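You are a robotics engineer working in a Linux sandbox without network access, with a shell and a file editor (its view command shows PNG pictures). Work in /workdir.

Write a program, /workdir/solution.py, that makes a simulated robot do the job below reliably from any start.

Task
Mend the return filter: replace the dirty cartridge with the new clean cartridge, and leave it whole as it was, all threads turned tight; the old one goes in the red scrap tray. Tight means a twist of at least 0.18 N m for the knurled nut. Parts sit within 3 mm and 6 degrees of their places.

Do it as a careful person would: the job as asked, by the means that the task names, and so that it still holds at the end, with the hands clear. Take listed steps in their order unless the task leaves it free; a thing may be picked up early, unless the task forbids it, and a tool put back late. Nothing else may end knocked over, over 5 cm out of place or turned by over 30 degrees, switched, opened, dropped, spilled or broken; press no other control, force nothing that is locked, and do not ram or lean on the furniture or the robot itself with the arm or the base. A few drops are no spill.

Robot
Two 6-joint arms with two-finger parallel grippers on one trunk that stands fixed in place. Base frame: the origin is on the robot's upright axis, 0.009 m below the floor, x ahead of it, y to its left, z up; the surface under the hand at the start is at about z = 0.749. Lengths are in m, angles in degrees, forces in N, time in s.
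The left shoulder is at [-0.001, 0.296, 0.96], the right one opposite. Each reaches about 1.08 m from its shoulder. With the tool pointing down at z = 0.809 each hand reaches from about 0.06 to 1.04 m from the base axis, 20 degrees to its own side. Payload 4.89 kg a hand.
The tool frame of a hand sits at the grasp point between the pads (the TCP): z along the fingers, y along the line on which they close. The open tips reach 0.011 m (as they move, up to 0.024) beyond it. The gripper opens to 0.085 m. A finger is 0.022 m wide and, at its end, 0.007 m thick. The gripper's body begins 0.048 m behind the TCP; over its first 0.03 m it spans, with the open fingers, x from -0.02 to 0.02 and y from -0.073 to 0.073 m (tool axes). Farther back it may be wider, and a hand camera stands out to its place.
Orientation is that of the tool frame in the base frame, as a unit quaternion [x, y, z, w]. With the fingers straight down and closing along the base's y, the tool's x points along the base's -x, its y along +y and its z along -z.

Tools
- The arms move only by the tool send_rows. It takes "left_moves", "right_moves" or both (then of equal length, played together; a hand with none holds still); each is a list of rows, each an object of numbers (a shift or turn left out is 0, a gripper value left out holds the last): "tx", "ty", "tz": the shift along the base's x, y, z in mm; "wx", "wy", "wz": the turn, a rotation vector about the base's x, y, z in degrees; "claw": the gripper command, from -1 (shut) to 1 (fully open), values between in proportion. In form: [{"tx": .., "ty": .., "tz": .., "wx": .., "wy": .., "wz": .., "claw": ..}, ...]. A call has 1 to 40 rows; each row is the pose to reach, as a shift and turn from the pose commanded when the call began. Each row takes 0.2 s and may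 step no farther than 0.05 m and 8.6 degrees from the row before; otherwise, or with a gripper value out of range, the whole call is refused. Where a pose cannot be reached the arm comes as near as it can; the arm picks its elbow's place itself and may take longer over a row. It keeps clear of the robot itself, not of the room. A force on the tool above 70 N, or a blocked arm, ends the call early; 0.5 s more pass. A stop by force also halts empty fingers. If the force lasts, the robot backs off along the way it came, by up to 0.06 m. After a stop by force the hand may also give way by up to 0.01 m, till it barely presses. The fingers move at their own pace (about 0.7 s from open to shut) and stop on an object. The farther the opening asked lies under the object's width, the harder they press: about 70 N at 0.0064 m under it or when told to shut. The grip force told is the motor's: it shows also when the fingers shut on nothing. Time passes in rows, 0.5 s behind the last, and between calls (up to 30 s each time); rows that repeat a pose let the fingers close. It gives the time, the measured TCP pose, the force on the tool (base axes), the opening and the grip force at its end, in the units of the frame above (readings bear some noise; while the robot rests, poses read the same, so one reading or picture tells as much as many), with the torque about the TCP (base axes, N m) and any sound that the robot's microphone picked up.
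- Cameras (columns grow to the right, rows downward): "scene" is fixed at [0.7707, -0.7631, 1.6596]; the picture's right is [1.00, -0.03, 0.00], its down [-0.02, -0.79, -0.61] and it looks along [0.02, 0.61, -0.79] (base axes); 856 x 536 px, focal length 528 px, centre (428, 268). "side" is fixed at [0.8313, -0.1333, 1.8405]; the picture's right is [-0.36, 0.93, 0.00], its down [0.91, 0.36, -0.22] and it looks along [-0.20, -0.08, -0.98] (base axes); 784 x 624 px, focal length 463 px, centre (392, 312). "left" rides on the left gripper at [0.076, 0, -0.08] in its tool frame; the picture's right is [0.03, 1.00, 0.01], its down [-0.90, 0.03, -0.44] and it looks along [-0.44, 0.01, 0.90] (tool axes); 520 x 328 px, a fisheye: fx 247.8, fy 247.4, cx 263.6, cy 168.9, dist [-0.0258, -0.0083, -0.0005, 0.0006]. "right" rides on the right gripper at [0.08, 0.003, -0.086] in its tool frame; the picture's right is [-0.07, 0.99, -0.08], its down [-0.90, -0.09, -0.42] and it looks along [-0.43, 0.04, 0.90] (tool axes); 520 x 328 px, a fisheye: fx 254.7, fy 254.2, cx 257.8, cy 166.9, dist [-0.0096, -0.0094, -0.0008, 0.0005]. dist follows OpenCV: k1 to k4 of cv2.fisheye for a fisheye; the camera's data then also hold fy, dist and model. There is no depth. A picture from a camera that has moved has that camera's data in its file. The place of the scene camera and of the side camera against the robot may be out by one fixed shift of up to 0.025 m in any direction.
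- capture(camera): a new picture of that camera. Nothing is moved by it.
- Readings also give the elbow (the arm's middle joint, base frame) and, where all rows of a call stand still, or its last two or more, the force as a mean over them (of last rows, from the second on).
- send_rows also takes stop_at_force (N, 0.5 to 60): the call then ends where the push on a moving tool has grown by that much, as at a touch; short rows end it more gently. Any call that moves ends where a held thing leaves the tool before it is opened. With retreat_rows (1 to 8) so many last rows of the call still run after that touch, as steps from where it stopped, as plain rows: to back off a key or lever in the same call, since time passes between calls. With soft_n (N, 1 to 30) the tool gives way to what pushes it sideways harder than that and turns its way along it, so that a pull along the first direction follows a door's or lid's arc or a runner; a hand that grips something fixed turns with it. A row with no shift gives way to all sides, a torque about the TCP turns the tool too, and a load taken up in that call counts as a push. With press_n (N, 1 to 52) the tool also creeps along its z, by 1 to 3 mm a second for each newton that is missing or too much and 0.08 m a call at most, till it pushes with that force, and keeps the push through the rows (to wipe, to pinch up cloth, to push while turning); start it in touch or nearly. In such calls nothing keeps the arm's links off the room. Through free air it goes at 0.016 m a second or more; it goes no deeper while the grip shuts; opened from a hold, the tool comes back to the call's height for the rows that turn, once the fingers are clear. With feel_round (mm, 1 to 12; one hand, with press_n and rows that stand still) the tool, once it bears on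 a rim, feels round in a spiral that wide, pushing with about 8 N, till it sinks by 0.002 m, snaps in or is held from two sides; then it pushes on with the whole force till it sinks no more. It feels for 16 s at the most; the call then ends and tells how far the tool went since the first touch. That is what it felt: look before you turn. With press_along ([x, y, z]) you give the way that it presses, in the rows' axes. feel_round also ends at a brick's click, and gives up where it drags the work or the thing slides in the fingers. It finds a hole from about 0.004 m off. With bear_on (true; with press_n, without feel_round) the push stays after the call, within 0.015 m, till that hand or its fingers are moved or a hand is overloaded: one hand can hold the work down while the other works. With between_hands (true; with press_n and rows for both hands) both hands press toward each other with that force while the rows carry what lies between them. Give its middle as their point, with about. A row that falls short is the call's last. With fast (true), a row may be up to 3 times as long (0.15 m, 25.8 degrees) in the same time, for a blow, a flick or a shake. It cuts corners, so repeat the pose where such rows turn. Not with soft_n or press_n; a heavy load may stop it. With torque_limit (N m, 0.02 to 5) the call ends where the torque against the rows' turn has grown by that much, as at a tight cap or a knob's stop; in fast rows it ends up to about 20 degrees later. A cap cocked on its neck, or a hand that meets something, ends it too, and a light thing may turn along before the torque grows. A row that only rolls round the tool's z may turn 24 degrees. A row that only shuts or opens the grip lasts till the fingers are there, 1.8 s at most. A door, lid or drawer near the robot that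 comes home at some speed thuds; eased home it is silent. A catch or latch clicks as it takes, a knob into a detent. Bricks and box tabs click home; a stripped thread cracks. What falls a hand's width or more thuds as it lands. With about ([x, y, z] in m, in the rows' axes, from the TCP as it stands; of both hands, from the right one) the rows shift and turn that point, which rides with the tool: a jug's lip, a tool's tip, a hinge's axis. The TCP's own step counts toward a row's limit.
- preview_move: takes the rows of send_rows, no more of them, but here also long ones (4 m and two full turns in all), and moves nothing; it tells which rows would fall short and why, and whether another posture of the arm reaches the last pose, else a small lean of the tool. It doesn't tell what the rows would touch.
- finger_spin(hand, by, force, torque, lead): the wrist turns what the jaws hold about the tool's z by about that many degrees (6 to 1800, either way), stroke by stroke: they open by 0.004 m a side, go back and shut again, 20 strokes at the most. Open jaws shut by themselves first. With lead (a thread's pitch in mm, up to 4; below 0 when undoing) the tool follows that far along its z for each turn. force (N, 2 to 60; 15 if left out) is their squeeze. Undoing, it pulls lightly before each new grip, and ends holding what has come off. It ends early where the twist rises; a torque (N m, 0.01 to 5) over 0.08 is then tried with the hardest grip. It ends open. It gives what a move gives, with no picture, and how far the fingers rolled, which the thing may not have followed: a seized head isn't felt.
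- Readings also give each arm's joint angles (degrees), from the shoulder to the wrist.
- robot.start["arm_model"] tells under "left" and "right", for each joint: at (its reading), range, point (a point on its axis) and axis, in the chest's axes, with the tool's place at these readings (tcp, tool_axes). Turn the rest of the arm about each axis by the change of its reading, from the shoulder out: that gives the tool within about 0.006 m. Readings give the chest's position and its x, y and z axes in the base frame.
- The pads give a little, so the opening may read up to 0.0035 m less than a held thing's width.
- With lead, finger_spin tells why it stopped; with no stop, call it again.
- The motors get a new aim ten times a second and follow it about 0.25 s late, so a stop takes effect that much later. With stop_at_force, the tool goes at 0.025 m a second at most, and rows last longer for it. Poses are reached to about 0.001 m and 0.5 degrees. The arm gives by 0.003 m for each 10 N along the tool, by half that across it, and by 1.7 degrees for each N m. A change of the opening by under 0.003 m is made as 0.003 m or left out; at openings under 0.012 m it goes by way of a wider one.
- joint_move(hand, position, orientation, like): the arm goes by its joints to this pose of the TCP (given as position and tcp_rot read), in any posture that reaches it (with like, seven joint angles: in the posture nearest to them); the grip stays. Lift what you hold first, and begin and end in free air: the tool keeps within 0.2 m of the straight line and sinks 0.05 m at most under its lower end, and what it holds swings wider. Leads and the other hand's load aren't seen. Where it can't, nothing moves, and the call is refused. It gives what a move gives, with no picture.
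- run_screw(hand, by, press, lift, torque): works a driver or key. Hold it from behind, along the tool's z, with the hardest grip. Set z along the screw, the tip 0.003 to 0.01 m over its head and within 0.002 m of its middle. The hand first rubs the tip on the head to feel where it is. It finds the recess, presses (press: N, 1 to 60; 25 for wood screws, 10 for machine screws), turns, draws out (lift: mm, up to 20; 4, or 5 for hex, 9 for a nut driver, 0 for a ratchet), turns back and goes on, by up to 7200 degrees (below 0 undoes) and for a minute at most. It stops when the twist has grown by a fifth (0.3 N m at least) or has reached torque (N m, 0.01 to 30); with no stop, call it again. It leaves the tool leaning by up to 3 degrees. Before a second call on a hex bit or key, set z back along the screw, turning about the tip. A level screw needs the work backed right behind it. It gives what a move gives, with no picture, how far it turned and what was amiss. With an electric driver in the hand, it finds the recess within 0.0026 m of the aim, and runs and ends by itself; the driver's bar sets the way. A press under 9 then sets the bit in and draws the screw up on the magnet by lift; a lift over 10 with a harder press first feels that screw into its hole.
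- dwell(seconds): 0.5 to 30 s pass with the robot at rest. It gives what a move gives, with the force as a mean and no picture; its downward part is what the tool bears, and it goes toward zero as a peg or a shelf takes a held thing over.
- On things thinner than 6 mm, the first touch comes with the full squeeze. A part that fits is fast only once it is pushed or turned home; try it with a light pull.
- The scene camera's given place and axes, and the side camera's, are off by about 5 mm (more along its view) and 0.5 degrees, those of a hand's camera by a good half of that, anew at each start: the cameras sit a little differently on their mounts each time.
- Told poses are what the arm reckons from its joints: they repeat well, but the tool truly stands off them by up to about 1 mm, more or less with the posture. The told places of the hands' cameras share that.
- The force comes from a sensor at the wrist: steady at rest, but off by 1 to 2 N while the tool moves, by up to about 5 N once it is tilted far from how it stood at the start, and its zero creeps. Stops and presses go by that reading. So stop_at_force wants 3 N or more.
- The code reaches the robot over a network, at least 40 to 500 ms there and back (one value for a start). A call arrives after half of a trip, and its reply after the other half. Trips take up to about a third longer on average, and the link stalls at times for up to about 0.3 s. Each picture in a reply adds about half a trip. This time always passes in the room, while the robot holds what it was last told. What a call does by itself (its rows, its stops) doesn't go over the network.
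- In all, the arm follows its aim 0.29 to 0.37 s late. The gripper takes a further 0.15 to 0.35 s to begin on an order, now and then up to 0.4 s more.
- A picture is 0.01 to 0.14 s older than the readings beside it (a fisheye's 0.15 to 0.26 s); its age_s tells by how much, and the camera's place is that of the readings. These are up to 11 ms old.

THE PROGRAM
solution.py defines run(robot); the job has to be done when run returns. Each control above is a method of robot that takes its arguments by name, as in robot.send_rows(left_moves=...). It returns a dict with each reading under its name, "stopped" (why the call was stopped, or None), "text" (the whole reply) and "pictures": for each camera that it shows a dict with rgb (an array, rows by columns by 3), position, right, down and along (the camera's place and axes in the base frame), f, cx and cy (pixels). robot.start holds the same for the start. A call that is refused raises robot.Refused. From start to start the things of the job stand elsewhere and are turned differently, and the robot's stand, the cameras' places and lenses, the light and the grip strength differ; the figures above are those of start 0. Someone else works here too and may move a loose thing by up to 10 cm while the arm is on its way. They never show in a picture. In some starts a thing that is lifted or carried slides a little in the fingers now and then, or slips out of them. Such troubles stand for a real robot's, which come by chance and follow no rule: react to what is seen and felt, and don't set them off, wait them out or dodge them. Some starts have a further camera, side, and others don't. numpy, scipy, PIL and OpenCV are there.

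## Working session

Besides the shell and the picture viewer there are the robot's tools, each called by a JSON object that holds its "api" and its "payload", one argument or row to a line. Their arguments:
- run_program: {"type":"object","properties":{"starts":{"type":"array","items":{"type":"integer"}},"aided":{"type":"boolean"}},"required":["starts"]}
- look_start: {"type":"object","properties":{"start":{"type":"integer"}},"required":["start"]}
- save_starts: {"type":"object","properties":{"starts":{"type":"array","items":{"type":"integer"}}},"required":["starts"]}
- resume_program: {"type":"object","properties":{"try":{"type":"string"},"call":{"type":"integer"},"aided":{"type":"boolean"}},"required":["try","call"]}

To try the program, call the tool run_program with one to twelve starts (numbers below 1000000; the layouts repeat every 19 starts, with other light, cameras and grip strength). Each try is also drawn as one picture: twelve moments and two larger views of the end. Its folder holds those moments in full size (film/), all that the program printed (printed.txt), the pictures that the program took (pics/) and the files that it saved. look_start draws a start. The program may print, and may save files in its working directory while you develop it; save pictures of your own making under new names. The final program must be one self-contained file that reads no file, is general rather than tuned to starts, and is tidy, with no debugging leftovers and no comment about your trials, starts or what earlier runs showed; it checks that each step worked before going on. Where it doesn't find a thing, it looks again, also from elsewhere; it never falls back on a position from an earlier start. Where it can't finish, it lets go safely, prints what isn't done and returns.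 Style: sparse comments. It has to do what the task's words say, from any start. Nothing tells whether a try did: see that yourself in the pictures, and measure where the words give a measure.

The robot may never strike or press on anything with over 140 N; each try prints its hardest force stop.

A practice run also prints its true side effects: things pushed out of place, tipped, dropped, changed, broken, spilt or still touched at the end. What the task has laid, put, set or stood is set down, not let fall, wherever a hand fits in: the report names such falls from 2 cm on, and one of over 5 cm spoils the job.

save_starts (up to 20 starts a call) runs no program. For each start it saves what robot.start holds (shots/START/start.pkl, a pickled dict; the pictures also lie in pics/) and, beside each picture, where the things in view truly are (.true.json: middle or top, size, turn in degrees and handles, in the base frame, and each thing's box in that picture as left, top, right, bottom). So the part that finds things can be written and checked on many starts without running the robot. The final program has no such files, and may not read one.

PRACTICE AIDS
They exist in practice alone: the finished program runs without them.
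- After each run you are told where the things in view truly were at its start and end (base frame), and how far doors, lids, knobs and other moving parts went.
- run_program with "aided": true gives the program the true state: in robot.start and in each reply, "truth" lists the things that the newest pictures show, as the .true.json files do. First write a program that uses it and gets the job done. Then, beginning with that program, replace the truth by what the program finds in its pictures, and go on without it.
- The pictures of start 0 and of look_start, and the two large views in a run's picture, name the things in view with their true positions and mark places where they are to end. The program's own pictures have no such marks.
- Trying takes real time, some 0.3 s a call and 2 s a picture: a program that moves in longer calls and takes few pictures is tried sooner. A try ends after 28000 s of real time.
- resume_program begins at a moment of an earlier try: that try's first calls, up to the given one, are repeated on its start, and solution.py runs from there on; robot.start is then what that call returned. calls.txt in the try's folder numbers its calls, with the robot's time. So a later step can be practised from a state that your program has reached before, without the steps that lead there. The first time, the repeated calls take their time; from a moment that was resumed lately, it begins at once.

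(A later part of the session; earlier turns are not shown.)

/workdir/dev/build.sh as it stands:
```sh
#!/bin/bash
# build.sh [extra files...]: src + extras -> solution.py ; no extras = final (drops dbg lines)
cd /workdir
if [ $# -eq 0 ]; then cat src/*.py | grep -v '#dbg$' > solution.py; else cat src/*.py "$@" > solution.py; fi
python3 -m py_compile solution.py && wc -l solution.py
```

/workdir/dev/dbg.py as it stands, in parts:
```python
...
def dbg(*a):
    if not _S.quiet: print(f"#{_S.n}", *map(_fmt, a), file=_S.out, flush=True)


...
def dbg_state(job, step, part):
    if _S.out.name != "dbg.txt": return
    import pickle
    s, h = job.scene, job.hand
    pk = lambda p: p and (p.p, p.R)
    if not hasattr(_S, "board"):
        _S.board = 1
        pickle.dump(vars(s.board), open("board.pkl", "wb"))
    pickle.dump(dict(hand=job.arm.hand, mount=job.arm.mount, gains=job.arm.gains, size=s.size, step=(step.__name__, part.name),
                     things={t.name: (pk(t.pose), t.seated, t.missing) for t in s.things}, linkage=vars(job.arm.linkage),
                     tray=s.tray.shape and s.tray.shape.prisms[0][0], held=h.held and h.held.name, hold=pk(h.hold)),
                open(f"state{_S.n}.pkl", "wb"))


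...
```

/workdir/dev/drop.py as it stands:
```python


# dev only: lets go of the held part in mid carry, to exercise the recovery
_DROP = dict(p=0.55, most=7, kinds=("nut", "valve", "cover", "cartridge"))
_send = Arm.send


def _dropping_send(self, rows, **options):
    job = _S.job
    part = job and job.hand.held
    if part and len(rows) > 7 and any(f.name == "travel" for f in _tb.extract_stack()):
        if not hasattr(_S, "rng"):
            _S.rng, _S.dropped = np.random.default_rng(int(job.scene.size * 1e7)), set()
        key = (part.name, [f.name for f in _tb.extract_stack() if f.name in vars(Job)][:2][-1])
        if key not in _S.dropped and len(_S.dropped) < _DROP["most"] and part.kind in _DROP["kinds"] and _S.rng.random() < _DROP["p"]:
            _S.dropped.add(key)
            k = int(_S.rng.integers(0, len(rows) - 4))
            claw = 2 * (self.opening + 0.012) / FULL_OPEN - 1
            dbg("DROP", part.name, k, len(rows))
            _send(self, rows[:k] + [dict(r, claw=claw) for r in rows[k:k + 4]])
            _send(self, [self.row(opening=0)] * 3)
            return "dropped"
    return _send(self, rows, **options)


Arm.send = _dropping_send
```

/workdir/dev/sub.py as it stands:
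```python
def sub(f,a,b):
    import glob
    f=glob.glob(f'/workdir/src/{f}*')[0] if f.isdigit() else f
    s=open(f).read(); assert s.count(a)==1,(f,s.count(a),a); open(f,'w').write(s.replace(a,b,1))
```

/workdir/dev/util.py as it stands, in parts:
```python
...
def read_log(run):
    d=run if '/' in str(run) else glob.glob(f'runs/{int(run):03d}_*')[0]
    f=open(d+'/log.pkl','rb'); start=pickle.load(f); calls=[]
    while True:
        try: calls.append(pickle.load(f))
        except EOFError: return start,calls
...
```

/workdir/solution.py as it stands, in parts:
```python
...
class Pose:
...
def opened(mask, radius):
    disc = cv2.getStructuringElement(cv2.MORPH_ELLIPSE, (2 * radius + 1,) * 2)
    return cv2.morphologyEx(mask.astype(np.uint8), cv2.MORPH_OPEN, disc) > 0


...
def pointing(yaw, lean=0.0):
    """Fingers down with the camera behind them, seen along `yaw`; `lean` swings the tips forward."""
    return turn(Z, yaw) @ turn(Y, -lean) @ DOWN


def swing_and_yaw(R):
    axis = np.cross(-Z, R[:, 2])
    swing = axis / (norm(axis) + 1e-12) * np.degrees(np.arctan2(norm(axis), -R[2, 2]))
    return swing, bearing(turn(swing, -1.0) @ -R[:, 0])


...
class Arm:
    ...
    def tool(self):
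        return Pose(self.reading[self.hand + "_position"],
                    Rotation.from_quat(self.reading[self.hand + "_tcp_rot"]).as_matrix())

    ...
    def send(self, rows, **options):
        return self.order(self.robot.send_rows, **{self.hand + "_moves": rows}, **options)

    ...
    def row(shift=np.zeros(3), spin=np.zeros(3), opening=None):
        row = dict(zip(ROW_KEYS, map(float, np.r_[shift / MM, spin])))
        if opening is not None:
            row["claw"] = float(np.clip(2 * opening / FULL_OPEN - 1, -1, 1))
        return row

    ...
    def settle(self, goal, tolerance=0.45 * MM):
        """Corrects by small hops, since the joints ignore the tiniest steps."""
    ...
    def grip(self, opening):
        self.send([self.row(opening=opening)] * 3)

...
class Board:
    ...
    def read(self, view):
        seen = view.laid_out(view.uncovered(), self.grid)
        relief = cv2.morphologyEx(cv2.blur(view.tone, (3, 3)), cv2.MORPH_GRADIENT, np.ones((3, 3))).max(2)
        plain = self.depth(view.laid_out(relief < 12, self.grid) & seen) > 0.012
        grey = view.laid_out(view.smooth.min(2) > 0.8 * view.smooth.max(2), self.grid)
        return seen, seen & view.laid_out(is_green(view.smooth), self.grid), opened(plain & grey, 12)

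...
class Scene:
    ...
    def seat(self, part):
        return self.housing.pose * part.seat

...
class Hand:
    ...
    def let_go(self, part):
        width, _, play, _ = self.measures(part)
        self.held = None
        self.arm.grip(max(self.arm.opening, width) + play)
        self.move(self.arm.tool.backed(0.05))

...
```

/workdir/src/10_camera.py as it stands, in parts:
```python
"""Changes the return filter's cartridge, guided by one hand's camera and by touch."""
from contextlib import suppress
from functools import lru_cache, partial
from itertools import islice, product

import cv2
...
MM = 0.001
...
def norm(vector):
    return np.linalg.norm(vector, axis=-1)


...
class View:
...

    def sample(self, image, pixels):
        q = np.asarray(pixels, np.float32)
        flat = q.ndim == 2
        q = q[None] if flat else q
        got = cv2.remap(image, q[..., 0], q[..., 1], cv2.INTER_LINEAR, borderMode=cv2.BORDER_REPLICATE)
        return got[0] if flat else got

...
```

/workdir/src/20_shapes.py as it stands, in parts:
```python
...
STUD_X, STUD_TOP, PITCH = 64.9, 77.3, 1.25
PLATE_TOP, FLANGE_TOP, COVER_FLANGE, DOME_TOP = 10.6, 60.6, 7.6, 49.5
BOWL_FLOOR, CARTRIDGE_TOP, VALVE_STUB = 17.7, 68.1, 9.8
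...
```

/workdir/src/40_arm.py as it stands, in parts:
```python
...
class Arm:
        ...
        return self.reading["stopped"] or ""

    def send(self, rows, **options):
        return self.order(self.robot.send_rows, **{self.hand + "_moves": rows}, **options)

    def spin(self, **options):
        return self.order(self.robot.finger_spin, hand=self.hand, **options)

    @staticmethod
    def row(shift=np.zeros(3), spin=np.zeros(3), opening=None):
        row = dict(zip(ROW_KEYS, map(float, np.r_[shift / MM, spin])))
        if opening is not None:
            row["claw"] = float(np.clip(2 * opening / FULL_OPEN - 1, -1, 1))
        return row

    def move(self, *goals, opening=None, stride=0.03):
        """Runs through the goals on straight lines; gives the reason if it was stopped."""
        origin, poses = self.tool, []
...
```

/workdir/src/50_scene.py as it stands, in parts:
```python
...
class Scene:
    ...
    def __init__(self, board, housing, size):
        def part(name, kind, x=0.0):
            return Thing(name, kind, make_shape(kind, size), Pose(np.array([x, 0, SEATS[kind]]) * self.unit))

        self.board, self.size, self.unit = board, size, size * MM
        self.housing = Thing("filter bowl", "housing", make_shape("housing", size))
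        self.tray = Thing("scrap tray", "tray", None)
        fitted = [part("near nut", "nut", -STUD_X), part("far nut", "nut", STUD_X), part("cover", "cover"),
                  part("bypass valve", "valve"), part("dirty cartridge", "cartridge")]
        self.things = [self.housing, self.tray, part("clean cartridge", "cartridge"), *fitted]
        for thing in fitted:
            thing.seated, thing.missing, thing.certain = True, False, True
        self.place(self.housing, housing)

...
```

```bash
cd /workdir/dev; cat > t26.py <<'EOF'
from util import *
import re
for d in sorted(glob.glob(sys.argv[1])):
    start,calls=read_log(d); last=None; print(d)
    for n,(name,k,r,where) in enumerate(calls,1):
        if isinstance(r,str) or name=='capture': continue
        if name=='finger_spin' and (k['by']>0 or len(sys.argv)>3):
            h=k['hand']; dp=(np.array(r[h+'_position'])-last[h+'_position'])/MM
            ex=[l for l in r['text'].split('\n') if l and not l.startswith(("left", "right", "chest", "t:", "stops so", "truth"))]
            print('  ',n,'dt %.0f'%(r['t']-last['t']),np.round(dp,1),'q7',last[h+'_joint angles'][-1],r[h+'_joint angles'][-1],r[h+'_moment'],str(ex)[:int(sys.argv[2])])
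        last=r
EOF
python3 t26.py 'runs/017_start10[79]' 600
```

```text
runs/017_start107
   213 dt 70 [-0.1  0.8 -1.6] q7 -166.3 143.8 [0.15, 0.02, 0.0] ['fingers rolled: 1210.0', 'strokes: 7']
   214 dt 65 [ 0.3  0.8 -1.1] q7 143.8 154.7 [0.16, 0.05, -0.01] ['fingers rolled: 910.0', 'strokes: 6']
   215 dt 22 [ 0.2 -0.1  0.6] q7 154.7 -10.9 [0.16, 0.02, 0.01] ['fingers rolled: 9.0', 'strokes: 2', 'stopped: the twist at the wrist rose to the torque asked for']
   245 dt 65 [-0.3  1.3 -2.3] q7 155.0 155.4 [0.11, 0.01, 0.0] ['fingers rolled: 900.0', 'strokes: 6']
   246 dt 79 [-0.7  3.8  9.4] q7 155.4 -21.2 [0.07, -0.02, -0.01] ['fingers rolled: 540.0', 'strokes: 4', 'stopped: the grip shut on nothing']
   254 dt 62 [ 0.2  1.7 -1. ] q7 51.2 -36.0 [0.21, -0.01, -0.01] ['fingers rolled: 689.0', 'strokes: 7', 'stopped: the twist at the wrist rose to the torque asked for']
runs/017_start109
   199 dt 69 [-0.4 -0.8 -3.5] q7 -168.6 140.9 [0.07, -0.15, 0.0] ['fingers rolled: 1210.0', 'strokes: 7']
   201 dt 65 [-0.7 -0.9 -1.2] q7 140.9 14.1 [0.04, -0.18, -0.04] ['fingers rolled: 648.0', 'strokes: 6', 'stopped: the twist at the wrist rose to the torque asked for']
   230 dt 66 [-0.8 -0.2 -2.4] q7 151.7 151.7 [-0.02, -0.13, 0.02] ['fingers rolled: 900.0', 'strokes: 6']
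   231 dt 64 [ 0.5 -0.1 -1.9] q7 151.7 151.2 [-0.04, -0.1, 0.0] ['fingers rolled: 900.0', 'strokes: 6']
   233 dt 24 [-2.  -1.2  0.6] q7 151.2 -37.0 [-0.05, -0.09, -0.02] ['fingers rolled: 33.0', 'strokes: 2', 'stopped: the twist at the wrist rose to the torque asked for']
```

View /workdir/runs/017_start107/film.png

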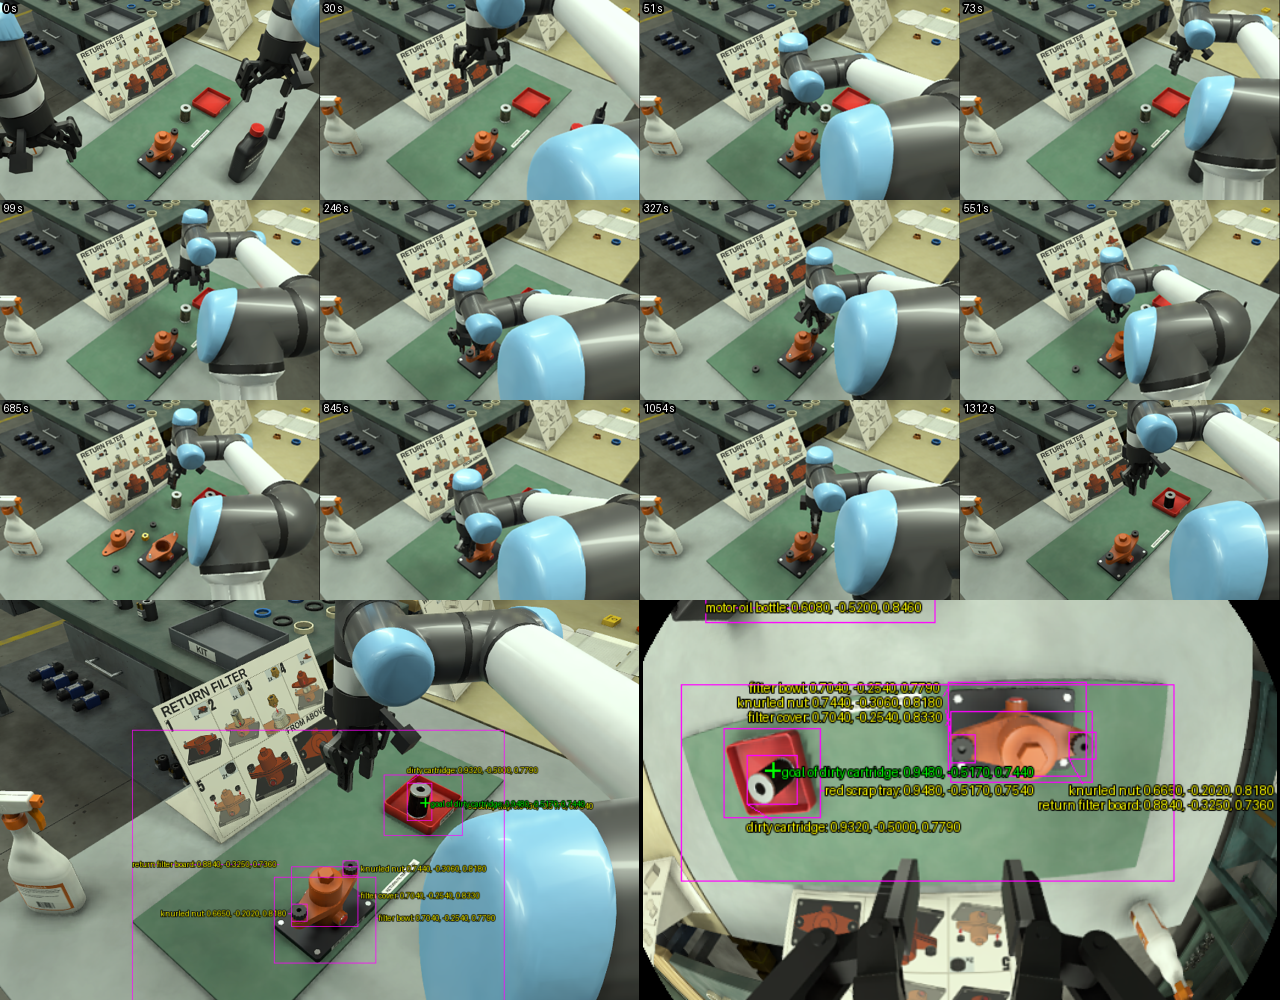

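```bash
cd /workdir/dev; python3 t26.py 'runs/01[4-7]_start*' 200 all | grep -v "^runs" | sed -E "s/\[[^]]*\] \['fingers/['fingers/; s/the twist at the wrist rose to the//; s/it has come off its thread and is still held/off/" > /tmp/spins; wc -l /tmp/spins; grep stopped /tmp/spins | sed -E 's/.*stopped//' | sort | uniq -c; python3 t26.py 'runs/017_start10[0-3]' 100 all | cut -c1-150; cat ../shots/0/pics/*scene*.true.json | head -c 1500
```

```text
308 /tmp/spins
     50 :  torque asked for']
     64 : off']
      1 : the grip shut on nothing']
runs/017_start100
   46 dt 71 [-0.2 -0.6  3.9] q7 58.4 -151.1 [-0.05, 0.0, 0.02] ['fingers rolled: -930.0', 'strokes: 6']
   48 dt 68 [ 0.3 -0.5  2.7] q7 -151.1 -151.5 [-0.05, -0.01, 0.0] ['fingers rolled: -720.0', 'strokes: 5']
   49 dt 19 [ 0.  -0.1  6.7] q7 -151.5 -151.4 [-0.07, -0.07, 0.02] ['fingers rolled: -180.0', 'strokes: 2', 'stopped: it has come off its thread and i
   63 dt 72 [-0.3  0.6  3.3] q7 50.8 -149.4 [-0.01, 0.01, 0.0] ['fingers rolled: -920.0', 'strokes: 6']
   65 dt 67 [-0.6 -0.3  2.6] q7 -149.4 -150.3 [0.01, -0.05, 0.02] ['fingers rolled: -720.0', 'strokes: 5']
   67 dt 19 [ 0.4 -0.1  6.2] q7 -150.3 -150.3 [-0.05, 0.07, 0.0] ['fingers rolled: -180.0', 'strokes: 2', 'stopped: it has come off its thread and is 
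   253 dt 72 [-0.5  0.  -3.7] q7 -166.4 143.3 [0.05, -0.03, 0.03] ['fingers rolled: 1210.0', 'strokes: 7']
   255 dt 48 [-0.5  0.1 -1.1] q7 143.3 -9.4 [0.01, -0.07, 0.02] ['fingers rolled: 371.0', 'strokes: 5', 'stopped: the twist at the wrist rose to the t
   283 dt 68 [ 0.5 -0.3 -2.3] q7 156.1 156.0 [0.07, -0.09, 0.01] ['fingers rolled: 900.0', 'strokes: 6']
   285 dt 62 [-0.3  0.  -2. ] q7 156.0 66.8 [-0.04, 0.02, 0.0] ['fingers rolled: 664.0', 'strokes: 6', 'stopped: the twist at the wrist rose to the to
runs/017_start101
   44 dt 72 [-0.1 -0.3  3.8] q7 51.8 -148.4 [0.02, -0.03, 0.0] ['fingers rolled: -920.0', 'strokes: 6']
   46 dt 65 [-0.1  0.2  8.2] q7 -148.4 -148.6 [0.01, -0.02, 0.01] ['fingers rolled: -720.0', 'strokes: 5', 'stopped: it has come off its thread and is
   62 dt 72 [-0.3  0.   4.2] q7 43.8 -146.4 [0.02, 0.09, 0.0] ['fingers rolled: -910.0', 'strokes: 6']
   64 dt 68 [0.6 0.3 2.6] q7 -146.4 -146.2 [0.02, -0.05, 0.0] ['fingers rolled: -720.0', 'strokes: 5']
   66 dt 34 [0.2 0.  6.5] q7 -146.2 -146.2 [-0.02, -0.02, -0.01] ['fingers rolled: -360.0', 'strokes: 3', 'stopped: it has come off its thread and is 
   220 dt 68 [-0.1 -0.1 -2.7] q7 156.1 146.5 [-0.04, -0.05, 0.0] ['fingers rolled: 890.0', 'strokes: 6']
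   221 dt 69 [ 0.3  0.2 -3.5] q7 146.5 146.4 [0.06, 0.0, 0.02] ['fingers rolled: 900.0', 'strokes: 6']
   223 dt 37 [-0.1 -0.5  0.9] q7 146.4 -13.9 [0.03, -0.03, 0.01] ['fingers rolled: 181.0', 'strokes: 4', 'stopped: the twist at the wrist rose to the 
   249 dt 69 [-0.6  0.3 -2.2] q7 148.2 147.6 [0.02, -0.05, -0.01] ['fingers rolled: 900.0', 'strokes: 6']
   250 dt 67 [-0.3  0.2 -0.5] q7 147.6 147.2 [-0.02, -0.08, 0.02] ['fingers rolled: 900.0', 'strokes: 6']
   251 dt 28 [-0.1  0.1 -0.1] q7 147.2 89.1 [-0.06, 0.04, 0.01] ['fingers rolled: 127.0', 'strokes: 3', 'stopped: the twist at the wrist rose to the t
runs/017_start102
   44 dt 70 [-0.4  0.5  4.8] q7 54.0 -155.9 [0.0, -0.04, -0.03] ['fingers rolled: -930.0', 'strokes: 6']
   46 dt 67 [0.1 0.1 3.9] q7 -155.9 -156.1 [-0.03, -0.03, -0.02] ['fingers rolled: -720.0', 'strokes: 5']
   48 dt 63 [-0.4  0.   7.8] q7 -156.1 -156.2 [0.03, -0.03, -0.01] ['fingers rolled: -720.0', 'strokes: 5', 'stopped: it has come off its thread and i
   63 dt 73 [0.  0.  3.2] q7 46.5 -153.5 [0.11, 0.04, -0.01] ['fingers rolled: -920.0', 'strokes: 6']
   65 dt 67 [ 0.3 -0.3  2.5] q7 -153.5 -153.8 [0.03, 0.01, -0.02] ['fingers rolled: -720.0', 'strokes: 5']
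   66 dt 49 [-0.2  0.2  6.7] q7 -153.8 -153.4 [0.08, -0.05, -0.01] ['fingers rolled: -540.0', 'strokes: 4', 'stopped: it has come off its thread and i
   189 dt 66 [-0.7  0.3 -1.4] q7 173.6 153.5 [-0.04, -0.12, -0.01] ['fingers rolled: 880.0', 'strokes: 6']
   190 dt 68 [ 0.2 -0.1 -1.4] q7 153.5 153.3 [0.03, -0.09, -0.02] ['fingers rolled: 900.0', 'strokes: 6']
   191 dt 37 [-0.4 -0.2  0. ] q7 153.3 -12.7 [-0.05, -0.07, -0.01] ['fingers rolled: 227.0', 'strokes: 4', 'stopped: the twist at the wrist rose to th
   218 dt 65 [ 0.4  0.3 -1.8] q7 151.3 151.5 [0.04, -0.14, 0.01] ['fingers rolled: 900.0', 'strokes: 6']
   219 dt 68 [-0.8 -0.5 -2.6] q7 151.5 151.8 [-0.05, -0.06, 0.0] ['fingers rolled: 900.0', 'strokes: 6']
   221 dt 37 [ 0.2 -0.1 -0.1] q7 151.8 -35.2 [0.0, -0.13, -0.01] ['fingers rolled: 226.0', 'strokes: 4', 'stopped: the twist at the wrist rose to the 
runs/017_start103
   48 dt 70 [-0.9  0.   4. ] q7 58.0 -151.8 [0.03, 0.06, 0.0] ['fingers rolled: -930.0', 'strokes: 6']
   50 dt 66 [ 0.6 -0.7  2.6] q7 -151.8 -152.8 [0.03, 0.09, 0.0] ['fingers rolled: -720.0', 'strokes: 5']
   52 dt 46 [0.3 0.1 7.4] q7 -152.8 -152.4 [0.05, 0.07, 0.0] ['fingers rolled: -540.0', 'strokes: 4', 'stopped: it has come off its thread and is stil
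   67 dt 70 [-1.3 -0.7  4.4] q7 48.8 -151.5 [0.04, 0.01, 0.01] ['fingers rolled: -920.0', 'strokes: 6']
   69 dt 66 [0.4 0.1 3.6] q7 -151.5 -152.1 [0.07, -0.04, 0.01] ['fingers rolled: -720.0', 'strokes: 5']
   71 dt 48 [-0.1 -0.3  7.5] q7 -152.1 -152.4 [0.09, 0.0, 0.01] ['fingers rolled: -540.0', 'strokes: 4', 'stopped: it has come off its thread and is s
   208 dt 72 [-0.5  0.2 -4.1] q7 -167.1 142.6 [0.17, 0.08, -0.02] ['fingers rolled: 1210.0', 'strokes: 7']
   210 dt 63 [ 0.5 -0.4 -1.8] q7 142.6 -4.9 [0.14, 0.1, -0.01] ['fingers rolled: 623.0', 'strokes: 6', 'stopped: the twist at the wrist rose to the to
   236 dt 67 [-0.2  0.7 -1.9] q7 154.5 155.2 [0.19, 0.11, -0.01] ['fingers rolled: 900.0', 'strokes: 6']
   237 dt 68 [ 0.3 -0.5 -1.4] q7 155.2 154.9 [0.18, 0.09, -0.01] ['fingers rolled: 900.0', 'strokes: 6']
   238 dt 24 [ 0.2 -0.4  0.1] q7 154.9 19.5 [0.17, 0.12, 0.0] ['fingers rolled: 23.0', 'strokes: 2', 'stopped: the twist at the wrist rose to the torq
{"time_s": 0.0, "things": [{"name": "clean cartridge", "centre": [0.913, -0.3, 0.791], "size": [0.043, 0.043, 0.069], "yaw": -47.0, "tilt": 0, "foot_top_z": [0.757, 0.826], "box": [485, 327, 512, 366]}, {"name": "filter cover", "centre": [0.74, -0.188, 0.85], "size": [0.157, 0.063, 0.064], "yaw": -47.0, "tilt": 0, "foot_top_z": [0.818, 0.881], "box": [374, 265, 435, 317]}, {"name": "knurled nut", "centre": [0.696, -0.14, 0.835], "size": [0.025, 0.025, 0.017], "yaw": 72.0, "tilt": 0, "foot_top_z": [0.827, 0.844], "box": [374, 258, 387, 272]}, {"name": "knurled nut", "centre": [0.784, -0.235, 0.834], "size": [0.025, 0.025, 0.017], "yaw": 86.0, "tilt": 0, "foot_top_z": [0.826, 0.843], "box": [420, 298, 434, 313]}, {"name": "red scrap tray", "top": [0.993, -0.431, 0.761], "size": [0.126, 0.105], "yaw": -47.0}, {"name":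 "gear pump", "centre": [0.594, -0.355, 0.81], "size": [0.11, 0.085, 0.123], "yaw": 118.0, "tilt": 0, "foot_top_z": [0.749, 0.872], "box": [286, 339, 358, 425]}]}
```

```bash
cd /workdir/dev; cat > e4.py <<'EOF'
from sub import sub
sub('70','''            lift = (nut.pose * grip).p[2] + height * MM - self.arm.tool.p[2]
            if abs(lift) > MM:
                self.arm.send([self.arm.row(Z * lift)] * 2)
''','''            _, yaw = swing_and_yaw(self.arm.tool.R)
            self.arm.settle(Pose(nut.pose(grip.p) + Z * height * MM, pointing(yaw)), 0.6 * MM)
''')
sub('70','''                nut.seated = True
                return self.hand.let_go(nut)
''','''                nut.seated, nut.pose = True, self.scene.seat(nut)
                return self.hand.let_go(nut)
''')
sub('70','''    except (Failed, Setback) as why:
        undone''','''    except Exception as why:
        undone''')
EOF
python3 e4.py; cd ..; dev/build.sh; cat > dev/lint.py <<'EOF'
import ast,re,collections
s=open('/workdir/solution.py').read(); t=ast.parse(s)
words=collections.Counter(re.findall(r'[A-Za-z_]\w*',s))
for n in ast.walk(t):
    if isinstance(n,(ast.FunctionDef,ast.ClassDef)) and words[n.name]<2 and not n.name.startswith('__'): print('unused def',n.name)
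    if isinstance(n,ast.alias) and words[(n.asname or n.name).split('.')[0]]<2: print('unused import',n.name)
    if isinstance(n,ast.Name) and isinstance(n.ctx,ast.Store) and words[n.id]<2: print('unused name',n.id)
    if isinstance(n,ast.Attribute) and isinstance(n.ctx,ast.Store) and len(re.findall(r'\.'+n.attr+r'\b',s))<2: print('unused attr',n.attr)
    if isinstance(n,ast.FunctionDef):
        loads={x.id for x in ast.walk(n) if isinstance(x,ast.Name) and isinstance(x.ctx,ast.Load)}
        for x in ast.walk(n):
            nm=x.id if isinstance(x,ast.Name) and isinstance(x.ctx,ast.Store) else x.arg if isinstance(x,ast.arg) else None
            if nm and nm not in loads and nm!='_': print('unused local',n.name,nm)
for i,l in enumerate(s.split('\n'),1):
    if len(l)>120 or 'dbg' in l or l!=l.rstrip(): print(i,len(l),l[:60])
print(s.count('\n\n\n\n'),'triple blanks;', 'open(' in s.replace('opened(',''))
EOF
python3 dev/lint.py; grep -n "#" solution.py
```

```text
1649 solution.py
unused def run
unused local sample self
unused name DOME_TOP
unused attr size
0 triple blanks; False
309:# The parts' drawings in mm; their true size is measured as one common factor.
715:# Things beside the board are taken to rise to this height across a verge of this width.
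769:# The least turn about its axis after which a thing is the same again; round things have none.
771:# The tilts, about its own x, at which a thing can rest.
773:# Roughly how many square mm a thing covers.
775:# What a fit has to show: the least edge support and share of the thing's colour, and the greatest share of green.
993:            # A nut with its collar up shows all the edges of an upright one, and more.
1103:# For each part in mm: its width in the fingers, the tips' height over its foot, the play before they shut,
1104:# and how far it slides along its seat.
1107:# The round band by which a fallen part is taken: its width, foot and top in mm.
1109:# The tilts at which a part may be put down on its way back to upright.
1112:# Beyond these leans the wrist or the camera would meet the board.
```

```bash
cd /workdir/dev; cat > e5.py <<'EOF'
from sub import sub
sub('20','PLATE_TOP, FLANGE_TOP, COVER_FLANGE, DOME_TOP = 10.6, 60.6, 7.6, 49.5','PLATE_TOP, FLANGE_TOP, COVER_FLANGE = 10.6, 60.6, 7.6')
sub('50','self.board, self.size, self.unit = board, size, size * MM','self.board, self.unit = board, size * MM')
sub('10','''    def sample(self, image, pixels):''','''    @staticmethod
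    def sample(image, pixels):''')
sub('10','''"""Changes the return filter's cartridge, guided by one hand's camera and by touch."""''','''"""Changes the return filter's cartridge, guided by one hand's camera and by touch.

Scene keeps track of the parts by fitting their drawings to pictures, Hand finds, takes and puts them,
and Job runs the steps, repeating any that did not work.
"""''')
sub('/workdir/dev/dbg.py','size=s.size','size=s.unit / MM')
sub('/workdir/dev/drop.py','job.scene.size * 1e7','job.scene.unit * 1e10')
EOF
python3 e5.py; cd ..; cp -r src bak/src_018; dev/build.sh dev/dbg.py dev/hook.py dev/drop.py; python3 -c "import solution"; rm -f dbg.txt
```

```text
1805 solution.py
```

{"api": "run_program", "payload": {
  "starts": [47,48,49,52,42,55,38,41],
  "aided": true
}}

```text
start 47: the program ran to its end; ended at 1727 s after 490 calls; force stops 0; side effects: rf nut0 on the floor; picture: runs/018_start47/film.png
truly, at the start (base frame, m): clean cartridge middle [0.937, -0.238, 0.783], turned -45.0 degrees; filter cover middle [0.76, -0.133, 0.842], turned -44.0 degrees; knurled nut middle [0.714, -0.087, 0.827], turned -7.0 degrees; knurled nut middle [0.806, -0.178, 0.828], turned 176.0 degrees; red scrap tray top [1.023, -0.365, 0.753], turned -45.0 degrees
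truly, at the end (base frame, m): clean cartridge middle [0.759, -0.133, 0.801], turned 16.0 degrees; filter cover middle [0.76, -0.133, 0.842], turned -44.0 degrees; knurled nut middle [-0.042, -1.78, 0.014], turned 84.0 degrees; knurled nut middle [0.713, -0.088, 0.826], turned -89.0 degrees; dirty cartridge middle [1.023, -0.366, 0.787], turned -147.0 degrees; red scrap tray top [1.023, -0.365, 0.753], turned -45.0 degrees; filter bowl middle [0.759, -0.133, 0.788], turned -44.0 degrees; leaflet middle [1.106, 0.058, 0.874], turned -44.0 degrees; return filter board middle [0.937, -0.181, 0.745], turned -45.0 degrees
Trying again: the near nut slipped out of the fingers.
Trying again: the far nut slipped out of the fingers.
Trying again: the bypass valve slipped out of the fingers.
Trying again: the dirty cartridge slipped out of the fingers.
Trying again: the bypass valve slipped out of the fingers.
Trying again: the cover slipped out of the fingers.
Trying again: the near nut is not where it should be.
Trying again: the near nut slipped out of the fingers.
Trying again: the far nut is not where it should be.
Stopped: the far nut was not found. Not done: screw on the far nut.
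cpu 92.708785158

start 48: the program ran to its end; ended at 1804 s after 439 calls; force stops 0; side effects: none; picture: runs/018_start48/film.png
truly, at the start (base frame, m): clean cartridge middle [0.948, -0.299, 0.784], turned -42.0 degrees; filter cover middle [0.766, -0.201, 0.839], turned -42.0 degrees; knurled nut middle [0.721, -0.16, 0.825], turned 167.0 degrees; knurled nut middle [0.811, -0.242, 0.824], turned -42.0 degrees; red scrap tray top [1.038, -0.422, 0.755], turned -42.0 degrees
truly, at the end (base frame, m): clean cartridge middle [0.766, -0.202, 0.8], turned 6.0 degrees; filter cover middle [0.766, -0.202, 0.839], turned 138.0 degrees; knurled nut middle [0.721, -0.161, 0.824], turned 28.0 degrees; knurled nut middle [0.812, -0.243, 0.824], turned 75.0 degrees; dirty cartridge middle [1.012, -0.398, 0.788], turned -165.0 degrees; red scrap tray top [1.038, -0.422, 0.755], turned -42.0 degrees; filter bowl middle [0.766, -0.202, 0.788], turned -42.0 degrees; return filter board middle [0.945, -0.242, 0.747], turned -42.0 degrees; red scrap tray middle [1.038, -0.422, 0.767], turned -42.0 degrees; leaflet middle [1.161, -0.063, 0.876], turned -41.0 degrees
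Trying again: the cover slipped out of the fingers.
Trying again: the bypass valve slipped out of the fingers.
Trying again: the cover slipped out of the fingers.
Trying again: the arm was stopped: out of reach.
Trying again: the near nut slipped out of the fingers.
Trying again: the far nut slipped out of the fingers.
cpu 53.704048147

start 49: the program ran to its end; ended at 1180 s after 324 calls; force stops 4, the hardest at 94 N; side effects: none; picture: runs/018_start49/film.png
truly, at the start (base frame, m): clean cartridge middle [0.914, -0.148, 0.783], turned 3.0 degrees; filter cover middle [0.717, -0.209, 0.842], turned 3.0 degrees; knurled nut middle [0.652, -0.212, 0.828], turned -138.0 degrees; knurled nut middle [0.782, -0.205, 0.826], turned 3.0 degrees; red scrap tray top [1.066, -0.169, 0.753], turned 3.0 degrees; water jug middle [0.752, -0.422, 0.796], turned 30.0 degrees; leaflet middle [0.775, 0.166, 0.874], turned 5.0 degrees; filter bowl middle [0.717, -0.209, 0.788], turned 3.0 degrees
truly, at the end (base frame, m): clean cartridge middle [0.717, -0.208, 0.801], turned 6.0 degrees; filter cover middle [0.717, -0.209, 0.842], turned 3.0 degrees; knurled nut middle [0.652, -0.212, 0.826], turned -144.0 degrees; knurled nut middle [0.851, -0.346, 0.749], turned -127.0 degrees; dirty cartridge middle [1.032, -0.169, 0.788], turned 161.0 degrees; red scrap tray top [1.066, -0.169, 0.753], turned 3.0 degrees; water jug middle [0.728, -0.427, 0.796], turned 8.0 degrees; degreaser spray bottle middle [0.967, -0.438, 0.876], turned 50.0 degrees; filter bowl middle [0.717, -0.209, 0.788], turned 3.0 degrees; return filter board middle [0.872, -0.11, 0.745], turned 3.0 degrees; red scrap tray middle [1.066, -0.169, 0.765], turned 3.0 degrees
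Trying again: the far nut slipped out of the fingers.
Trying again: the bypass valve slipped out of the fingers.
Trying again: the bypass valve slipped out of the fingers.
Trying again: the cover is not where it should be.
Trying again: the far nut is not where it should be.
Trying again: the arm was stopped: out of reach.
Trying again: the arm was stopped: stopped in row 4 (right hand): the force on the tool passed its limit at 76 N (the readings are from after the stop); the commanded pose is now the measured one.
Trying again: the arm was stopped: out of reach.
Trying again: the arm was stopped: stopped in row 4 (right hand): the force on the tool passed its limit at 83 N (the readings are from after the stop); the commanded pose is now the measured one.
Trying again: the arm was stopped: out of reach.
Trying again: the arm was stopped: stopped in row 4 (right hand): the force on the tool passed its limit at 83 N (the readings are from after the stop); the commanded pose is now the measured one.
Trying again: the arm was stopped: out of reach.
Trying again: the arm was stopped: stopped in row 4 (right hand): the force on the tool passed its limit at 94 N (the readings are from after the stop); the commanded pose is now the measured one.
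Trying again: the arm was stopped: out of reach.
Stopped: too many setbacks with the far nut. Not done: screw on the far nut.
cpu 70.395036977

start 52: the program ran to its end; ended at 769 s after 232 calls; force stops 0; side effects: rf nut1 was dropped, not set down; dirty cartridge was let fall 3 cm into its place; picture: runs/018_start52/film.png
truly, at the start (base frame, m): clean cartridge middle [0.891, -0.348, 0.786], turned -47.0 degrees; filter cover middle [0.719, -0.236, 0.842], turned -47.0 degrees; knurled nut middle [0.677, -0.19, 0.829], turned -177.0 degrees; knurled nut middle [0.761, -0.281, 0.829], turned -94.0 degrees; red scrap tray top [0.971, -0.479, 0.757], turned -47.0 degrees; soap dispenser middle [0.756, -0.629, 0.828], turned 57.0 degrees
truly, at the end (base frame, m): clean cartridge middle [0.891, -0.348, 0.786], turned -47.0 degrees; bypass valve middle [0.849, -0.125, 0.765], turned 13.0 degrees; filter cover middle [0.669, -0.066, 0.784], turned -138.0 degrees; knurled nut middle [0.77, -0.106, 0.761], turned -148.0 degrees; knurled nut middle [0.817, -0.2, 0.761], turned -5.0 degrees; dirty cartridge middle [0.715, -0.246, 0.828], turned 61.0 degrees; red scrap tray top [0.971, -0.479, 0.757], turned -47.0 degrees; filter bowl middle [0.719, -0.235, 0.79], turned -47.0 degrees; return filter board middle [0.894, -0.292, 0.749], turned -47.0 degrees; soap dispenser middle [0.756, -0.629, 0.828], turned 57.0 degrees; red scrap tray middle [0.971, -0.479, 0.768], turned -47.0 degrees
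Trying again: the far nut slipped out of the fingers.
Trying again: the arm was stopped: the part sticks.
Trying again: the dirty cartridge slipped out of the fingers.
Trying again: the dirty cartridge slipped out of the fingers.
Trying again: the arm was stopped: out of reach.
Stopped: min() iterable argument is empty. Not done: scrap the dirty cartridge, fit the clean cartridge, fit the bypass valve, fit the cover, screw on the near nut, screw on the far nut.
cpu 43.312149268

start 42: the program ran to its end; ended at 957 s after 294 calls; force stops 0; side effects: rf nut0 was dropped, not set down; picture: runs/018_start42/film.png
truly, at the start (base frame, m): clean cartridge middle [0.898, 0.125, 0.776], turned 4.0 degrees; filter cover middle [0.701, 0.063, 0.835], turned 4.0 degrees; knurled nut middle [0.637, 0.058, 0.819], turned 4.0 degrees; knurled nut middle [0.766, 0.067, 0.821], turned -142.0 degrees; red scrap tray top [1.049, 0.105, 0.746], turned 4.0 degrees; motor oil bottle middle [0.819, -0.177, 0.847], turned -98.0 degrees
truly, at the end (base frame, m): clean cartridge middle [0.701, 0.062, 0.794], turned 105.0 degrees; bypass valve middle [0.673, 0.196, 0.756], turned -163.0 degrees; filter cover middle [0.629, 0.213, 0.771], turned -33.0 degrees; knurled nut middle [0.568, 0.046, 0.75], turned -76.0 degrees; knurled nut middle [0.802, 0.08, 0.75], turned -38.0 degrees; dirty cartridge middle [1.049, 0.106, 0.781], turned 0.0 degrees; red scrap tray top [1.049, 0.105, 0.746], turned 4.0 degrees; filter bowl middle [0.702, 0.062, 0.781], turned 4.0 degrees; motor oil bottle middle [0.819, -0.177, 0.847], turned -98.0 degrees; return filter board middle [0.855, 0.163, 0.738], turned 4.0 degrees
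Trying again: the near nut slipped out of the fingers.
Trying again: the far nut slipped out of the fingers.
Trying again: the cover slipped out of the fingers.
Trying again: the bypass valve slipped out of the fingers.
Trying again: the clean cartridge slipped out of the fingers.
Stopped: the bypass valve lies where the hand cannot take it. Not done: fit the bypass valve, fit the cover, screw on the near nut, screw on the far nut.
cpu 52.353712899

start 55: the program ran to its end; ended at 1350 s after 429 calls; force stops 0; side effects: none; picture: runs/018_start55/film.png
truly, at the start (base frame, m): clean cartridge middle [0.934, -0.278, 0.779], turned -45.0 degrees; filter cover middle [0.758, -0.172, 0.838], turned -45.0 degrees; knurled nut middle [0.712, -0.126, 0.822], turned -45.0 degrees; knurled nut middle [0.804, -0.218, 0.824], turned 19.0 degrees; red scrap tray top [1.019, -0.406, 0.749], turned -45.0 degrees; filter bowl middle [0.758, -0.172, 0.784], turned -45.0 degrees; spray can middle [0.79, 0.364, 0.836], turned 134.0 degrees
truly, at the end (base frame, m): clean cartridge middle [0.758, -0.172, 0.797], turned 15.0 degrees; filter cover middle [0.757, -0.173, 0.838], turned -45.0 degrees; knurled nut middle [0.711, -0.126, 0.822], turned -96.0 degrees; knurled nut middle [1.036, -0.083, 0.753], turned 45.0 degrees; dirty cartridge middle [0.98, -0.4, 0.783], turned -167.0 degrees; red scrap tray top [1.019, -0.406, 0.749], turned -45.0 degrees; filter bowl middle [0.757, -0.172, 0.784], turned -45.0 degrees; return filter board middle [0.934, -0.222, 0.741], turned -45.0 degrees; red scrap tray middle [1.019, -0.406, 0.76], turned -45.0 degrees; leaflet middle [1.114, -0.012, 0.87], turned -45.0 degrees
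Trying again: the near nut slipped out of the fingers.
Trying again: the dirty cartridge slipped out of the fingers.
Trying again: the cover slipped out of the fingers.
Trying again: the near nut slipped out of the fingers.
Trying again: the near nut is not where it should be.
Trying again: the far nut slipped out of the fingers.
Trying again: the arm was stopped: out of reach.
Trying again: the arm was stopped: out of reach.
Trying again: the arm was stopped: out of reach.
Trying again: the arm was stopped: out of reach.
Trying again: the arm was stopped: out of reach.
Trying again: the arm was stopped: out of reach.
Trying again: the arm was stopped: out of reach.
Trying again: the arm was stopped: out of reach.
Trying again: the arm was stopped: out of reach.
Stopped: too many setbacks with the far nut. Not done: screw on the far nut.
cpu 47.48343585

start 38: the program ran to its end; ended at 1078 s after 328 calls; force stops 0; side effects: none; picture: runs/018_start38/film.png
truly, at the start (base frame, m): clean cartridge middle [0.913, -0.3, 0.791], turned -47.0 degrees; filter cover middle [0.74, -0.188, 0.85], turned -47.0 degrees; knurled nut middle [0.696, -0.14, 0.835], turned 72.0 degrees; knurled nut middle [0.784, -0.235, 0.834], turned 86.0 degrees; red scrap tray top [0.993, -0.431, 0.761], turned -47.0 degrees; water jug middle [0.593, -0.327, 0.804], turned 155.0 degrees
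truly, at the end (base frame, m): clean cartridge middle [0.906, -0.369, 0.779], turned 133.0 degrees; bypass valve middle [0.731, 0.023, 0.77], turned -44.0 degrees; filter cover middle [0.831, -0.117, 0.789], turned -46.0 degrees; knurled nut middle [0.705, -0.049, 0.765], turned 102.0 degrees; knurled nut middle [0.789, -0.017, 0.765], turned 106.0 degrees; dirty cartridge middle [0.993, -0.43, 0.796], turned -177.0 degrees; red scrap tray top [0.993, -0.431, 0.761], turned -47.0 degrees; red scrap tray middle [0.993, -0.431, 0.773], turned -47.0 degrees; return filter board middle [0.915, -0.244, 0.753], turned -47.0 degrees; filter bowl middle [0.741, -0.19, 0.796], turned -48.0 degrees; water jug middle [0.593, -0.327, 0.804], turned 155.0 degrees; leaflet middle [1.106, -0.027, 0.882], turned -46.0 degrees
Trying again: the near nut slipped out of the fingers.
Trying again: the bypass valve slipped out of the fingers.
Trying again: the dirty cartridge slipped out of the fingers.
Trying again: the clean cartridge does not go onto its seat.
Trying again: the clean cartridge slipped out of the fingers.
Stopped: the clean cartridge lies where the hand cannot take it. Not done: fit the clean cartridge, fit the bypass valve, fit the cover, screw on the near nut, screw on the far nut.
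cpu 47.557573809

start 41: the program ran to its end; ended at 1715 s after 498 calls; force stops 0; side effects: none; picture: runs/018_start41/film.png
truly, at the start (base frame, m): clean cartridge middle [0.936, -0.275, 0.785], turned -41.0 degrees; filter cover middle [0.753, -0.18, 0.84], turned -42.0 degrees; knurled nut middle [0.707, -0.14, 0.826], turned 158.0 degrees; knurled nut middle [0.799, -0.221, 0.826], turned -82.0 degrees; red scrap tray top [1.029, -0.397, 0.756], turned -41.0 degrees; filter bowl middle [0.753, -0.18, 0.789], turned -41.0 degrees; degreaser spray bottle middle [0.72, 0.357, 0.879], turned 83.0 degrees
truly, at the end (base frame, m): clean cartridge middle [0.753, -0.18, 0.802], turned -117.0 degrees; filter cover middle [0.753, -0.181, 0.84], turned -42.0 degrees; knurled nut middle [0.707, -0.14, 0.825], turned 140.0 degrees; knurled nut middle [0.799, -0.221, 0.825], turned -59.0 degrees; dirty cartridge middle [1.007, -0.378, 0.789], turned -25.0 degrees; red scrap tray top [1.029, -0.397, 0.756], turned -41.0 degrees; filter bowl middle [0.753, -0.181, 0.789], turned -42.0 degrees; return filter board middle [0.933, -0.219, 0.748], turned -41.0 degrees; red scrap tray middle [1.029, -0.397, 0.766], turned -41.0 degrees; leaflet middle [1.134, -0.014, 0.877], turned -43.0 degrees
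Trying again: the near nut slipped out of the fingers.
Trying again: the far nut slipped out of the fingers.
Trying again: the cover slipped out of the fingers.
Trying again: the bypass valve slipped out of the fingers.
Trying again: the dirty cartridge slipped out of the fingers.
Trying again: the clean cartridge slipped out of the fingers.
Trying again: the cover slipped out of the fingers.
cpu 80.595861084
```

```bash
cd /workdir; cat > dev/cl.py <<'EOF'
from util import *
d=sys.argv[1]; key=sys.argv[2]; a,b=(int(sys.argv[3]),int(sys.argv[4])) if len(sys.argv)>3 else (0,9999)
start,calls=read_log(d); seen=[]; tool=None
h=[k['camera'] for n,k,r,w in calls if n=='capture'][-1]
for n,(name,k,r,where) in enumerate(calls,1):
    if isinstance(r,str): continue
    if name!='capture': tool=np.array(r[h+'_position']); T=r['t']
    for t in r.get('truth') or []:
        if key in t['name']:
            c=np.array(t.get('centre') or t.get('top'))
            if all(norm(c-s)>0.004 for s in seen[-6:]):
                seen.append(c)
                if a<=n<=b: print(n,T,c,'tilt',t.get('tilt'),'yaw',t.get('yaw'),'tool',np.round(tool,3),[x for x in where.split('/') if x not in('move','send','order','_dropping_send','run','attempt','travel','')][-3:])
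EOF
grep -E "DROP|SETBACK|=====" runs/018_start47/dbg.txt | cut -c1-70 | tr '\n' ';'; echo; cd dev; python3 cl.py runs/018_start47 nut | grep -v "tilt 0 " | head -40
```

```text
#25 ===== unscrew near nut;#56 DROP near nut 2 15;#58 SETBACK the near nut slipped out of the fingers;#82 ===== unscrew far nut;#94 DROP far nut 17 27;#96 SETBACK the far nut slipped out of the fingers;#107 ===== lay_aside cover;#121 ===== lay_aside bypass valve;#128 DROP bypass valve 5 18;#130 SETBACK the bypass valve slipped out of the fingers;#146 ===== scrap dirty cartridge;#157 DROP dirty cartridge 14 34;#159 SETBACK the dirty cartridge slipped out of the fingers;#186 ===== fit clean cartridge;#203 ===== fit bypass valve;#234 DROP bypass valve 4 11;#236 SETBACK the bypass valve slipped out of the fingers;#286 ===== fit cover;#293 DROP cover 12 22;#295 SETBACK the cover slipped out of the fingers;#325 ===== screw_on near nut;#327 SETBACK the near nut is not where it should be;#354 SETBACK the near nut slipped out of the fingers;#433 ===== screw_on far nut;#435 SETBACK the far nut is not where it should be;
57 304.6 [0.717 0.007 0.762] tilt 90 yaw -19.0 tool [ 0.712 -0.055  0.875] ['unscrew', 'park', 'hover']
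294 1071.3 [ 0.493 -0.286  0.754] tilt 90 yaw -98.0 tool [ 0.762 -0.079  0.95 ] ['fit', 'insert', 'hover']
295 1073.4 [ 0.049 -1.003  0.014] tilt 90 yaw -97.0 tool [ 0.762 -0.08   0.951] ['fit', 'insert', 'hover']
296 1076.1 [-0.033 -1.667  0.014] tilt 90 yaw -97.0 tool [ 0.76  -0.133  0.919] ['find', 'close_views', 'look_at']
297 1076.1 [-0.038 -1.71   0.014] tilt 90 yaw 83.0 tool [ 0.76  -0.133  0.919] ['close_views', 'look_at', 'look']
298 1081.9 [-0.042 -1.78   0.014] tilt 90 yaw 84.0 tool [ 0.76  -0.133  0.92 ] ['find', 'close_views', 'look_at']
354 1211.8 [ 0.786 -0.068  0.76 ] tilt 24 yaw 127.0 tool [ 0.779 -0.069  0.893] ['start_thread', 'insert', 'hover']
379 1277.6 [ 0.793 -0.061  0.793] tilt 24 yaw 127.0 tool [ 0.796 -0.058  0.815] ['rearrange', 'take', 'feel']
380 1281.7 [ 0.671 -0.003  0.781] tilt 24 yaw 123.0 tool [ 0.674 -0.     0.802] ['rearrange', 'park', 'hover']
382 1283.6 [ 0.67  -0.003  0.772] tilt 24 yaw 123.0 tool [ 0.673 -0.001  0.794] ['rearrange', 'park', 'set_down']
383 1285.9 [ 0.67  -0.003  0.76 ] tilt 23 yaw 123.0 tool [ 0.673 -0.     0.781] ['set_down', 'lower', 'feel']
384 1288.0 [-0.042 -1.78   0.014] tilt 90 yaw 84.0 tool [ 0.673 -0.     0.781] ['set_down', 'let_go', 'grip']
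409 1348.2 [ 0.714 -0.087  0.858] tilt 1 yaw -92.0 tool [ 0.714 -0.088  0.884] ['start_thread', 'insert', 'hover']
428 1448.6 [-0.042 -1.78   0.014] tilt 90 yaw 84.0 tool [ 0.713 -0.09   0.851] ['screw_on', 'spin_nut', 'settle']
```

```bash
cd /workdir; grep -E "DROP|SETBACK|=====" runs/018_start49/dbg.txt | cut -c1-50 | tr '\n' ';'; echo; cd dev; python3 cl.py runs/018_start49 nut | grep -v "tilt 0 " | head -30; echo;  grep -E "DROP|SETBACK|=====" ../runs/018_start55/dbg.txt | cut -c1-50 | tr '\n' ';'; python3 cl.py runs/018_start55 nut 330 500 | head -30
```

```text
#25 ===== unscrew near nut;#60 ===== unscrew far nut;#71 DROP far nut 6 20;#73 SETBACK the far nut slipped out of the fingers;#92 ===== lay_aside cover;#108 ===== lay_aside bypass valve;#116 DROP bypass valve 11 23;#118 SETBACK the bypass valve slipped out of the f;#128 ===== scrap dirty cartridge;#145 ===== fit clean cartridge;#159 ===== fit bypass valve;#166 DROP bypass valve 2 32;#168 SETBACK the bypass valve slipped out of the f;#237 ===== fit cover;#240 SETBACK the cover is not where it should be;#263 ===== screw_on near nut;#294 ===== screw_on far nut;#296 SETBACK the far nut is not where it should be;#315 SETBACK the arm was stopped: out of reach;#316 SETBACK the arm was stopped: stopped in row 4;#317 SETBACK the arm was stopped: out of reach;#318 SETBACK the arm was stopped: stopped in row 4;#319 SETBACK the arm was stopped: out of reach;#320 SETBACK the arm was stopped: stopped in row 4;#321 SETBACK the arm was stopped: out of reach;#322 SETBACK the arm was stopped: stopped in row 4;#323 SETBACK the arm was stopped: out of reach;
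54 244.2 [ 0.567 -0.139  0.78 ] tilt 1 yaw 22.0 tool [ 0.567 -0.139  0.802] ['unscrew', 'park', 'hover']
56 245.8 [ 0.567 -0.138  0.768] tilt 1 yaw 22.0 tool [ 0.568 -0.138  0.791] ['unscrew', 'park', 'set_down']
57 248.0 [ 0.567 -0.139  0.757] tilt 1 yaw 22.0 tool [ 0.567 -0.139  0.78 ] ['set_down', 'lower', 'feel']
72 456.1 [ 0.784 -0.175  0.769] tilt 180 yaw 5.0 tool [ 0.784 -0.16   0.87 ] ['unscrew', 'park', 'hover']
117 551.2 [ 0.851 -0.346  0.749] tilt 180 yaw -127.0 tool [ 0.804 -0.124  0.851] ['lay_aside', 'park', 'hover']

#25 ===== unscrew near nut;#57 DROP near nut 1 18;#59 SETBACK the near nut slipped out of the finger;#87 ===== unscrew far nut;#108 ===== lay_aside cover;#123 ===== lay_aside bypass valve;#138 ===== scrap dirty cartridge;#145 DROP dirty cartridge 17 32;#147 SETBACK the dirty cartridge slipped out of th;#172 ===== fit clean cartridge;#191 ===== fit bypass valve;#204 ===== fit cover;#210 DROP cover 3 20;#212 SETBACK the cover slipped out of the fingers;#238 ===== screw_on near nut;#270 DROP near nut 9 19;#272 SETBACK the near nut slipped out of the finge;#284 SETBACK the near nut is not where it should b;#326 ===== screw_on far nut;#332 DROP far nut 15 27;#334 SETBACK the far nut slipped out of the finger;#352 SETBACK the arm was stopped: out of reach;#353 SETBACK the arm was stopped: out of reach;#371 SETBACK the arm was stopped: out of reach;#372 SETBACK the arm was stopped: out of reach;#390 SETBACK the arm was stopped: out of reach;#391 SETBACK the arm was stopped: out of reach;#409 SETBACK the arm was stopped: out of reach;#410 SETBACK the arm was stopped: out of reach;#428 SETBACK the arm was stopped: out of reach;332 1126.6 [ 0.868 -0.082  0.788] tilt 1 yaw -141.0 tool [ 0.868 -0.083  0.814] ['pick', 'take', 'feel']
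333 1131.4 [ 1.036 -0.083  0.753] tilt 90 yaw 45.0 tool [ 0.811 -0.201  0.902] ['start_thread', 'insert', 'hover']
```

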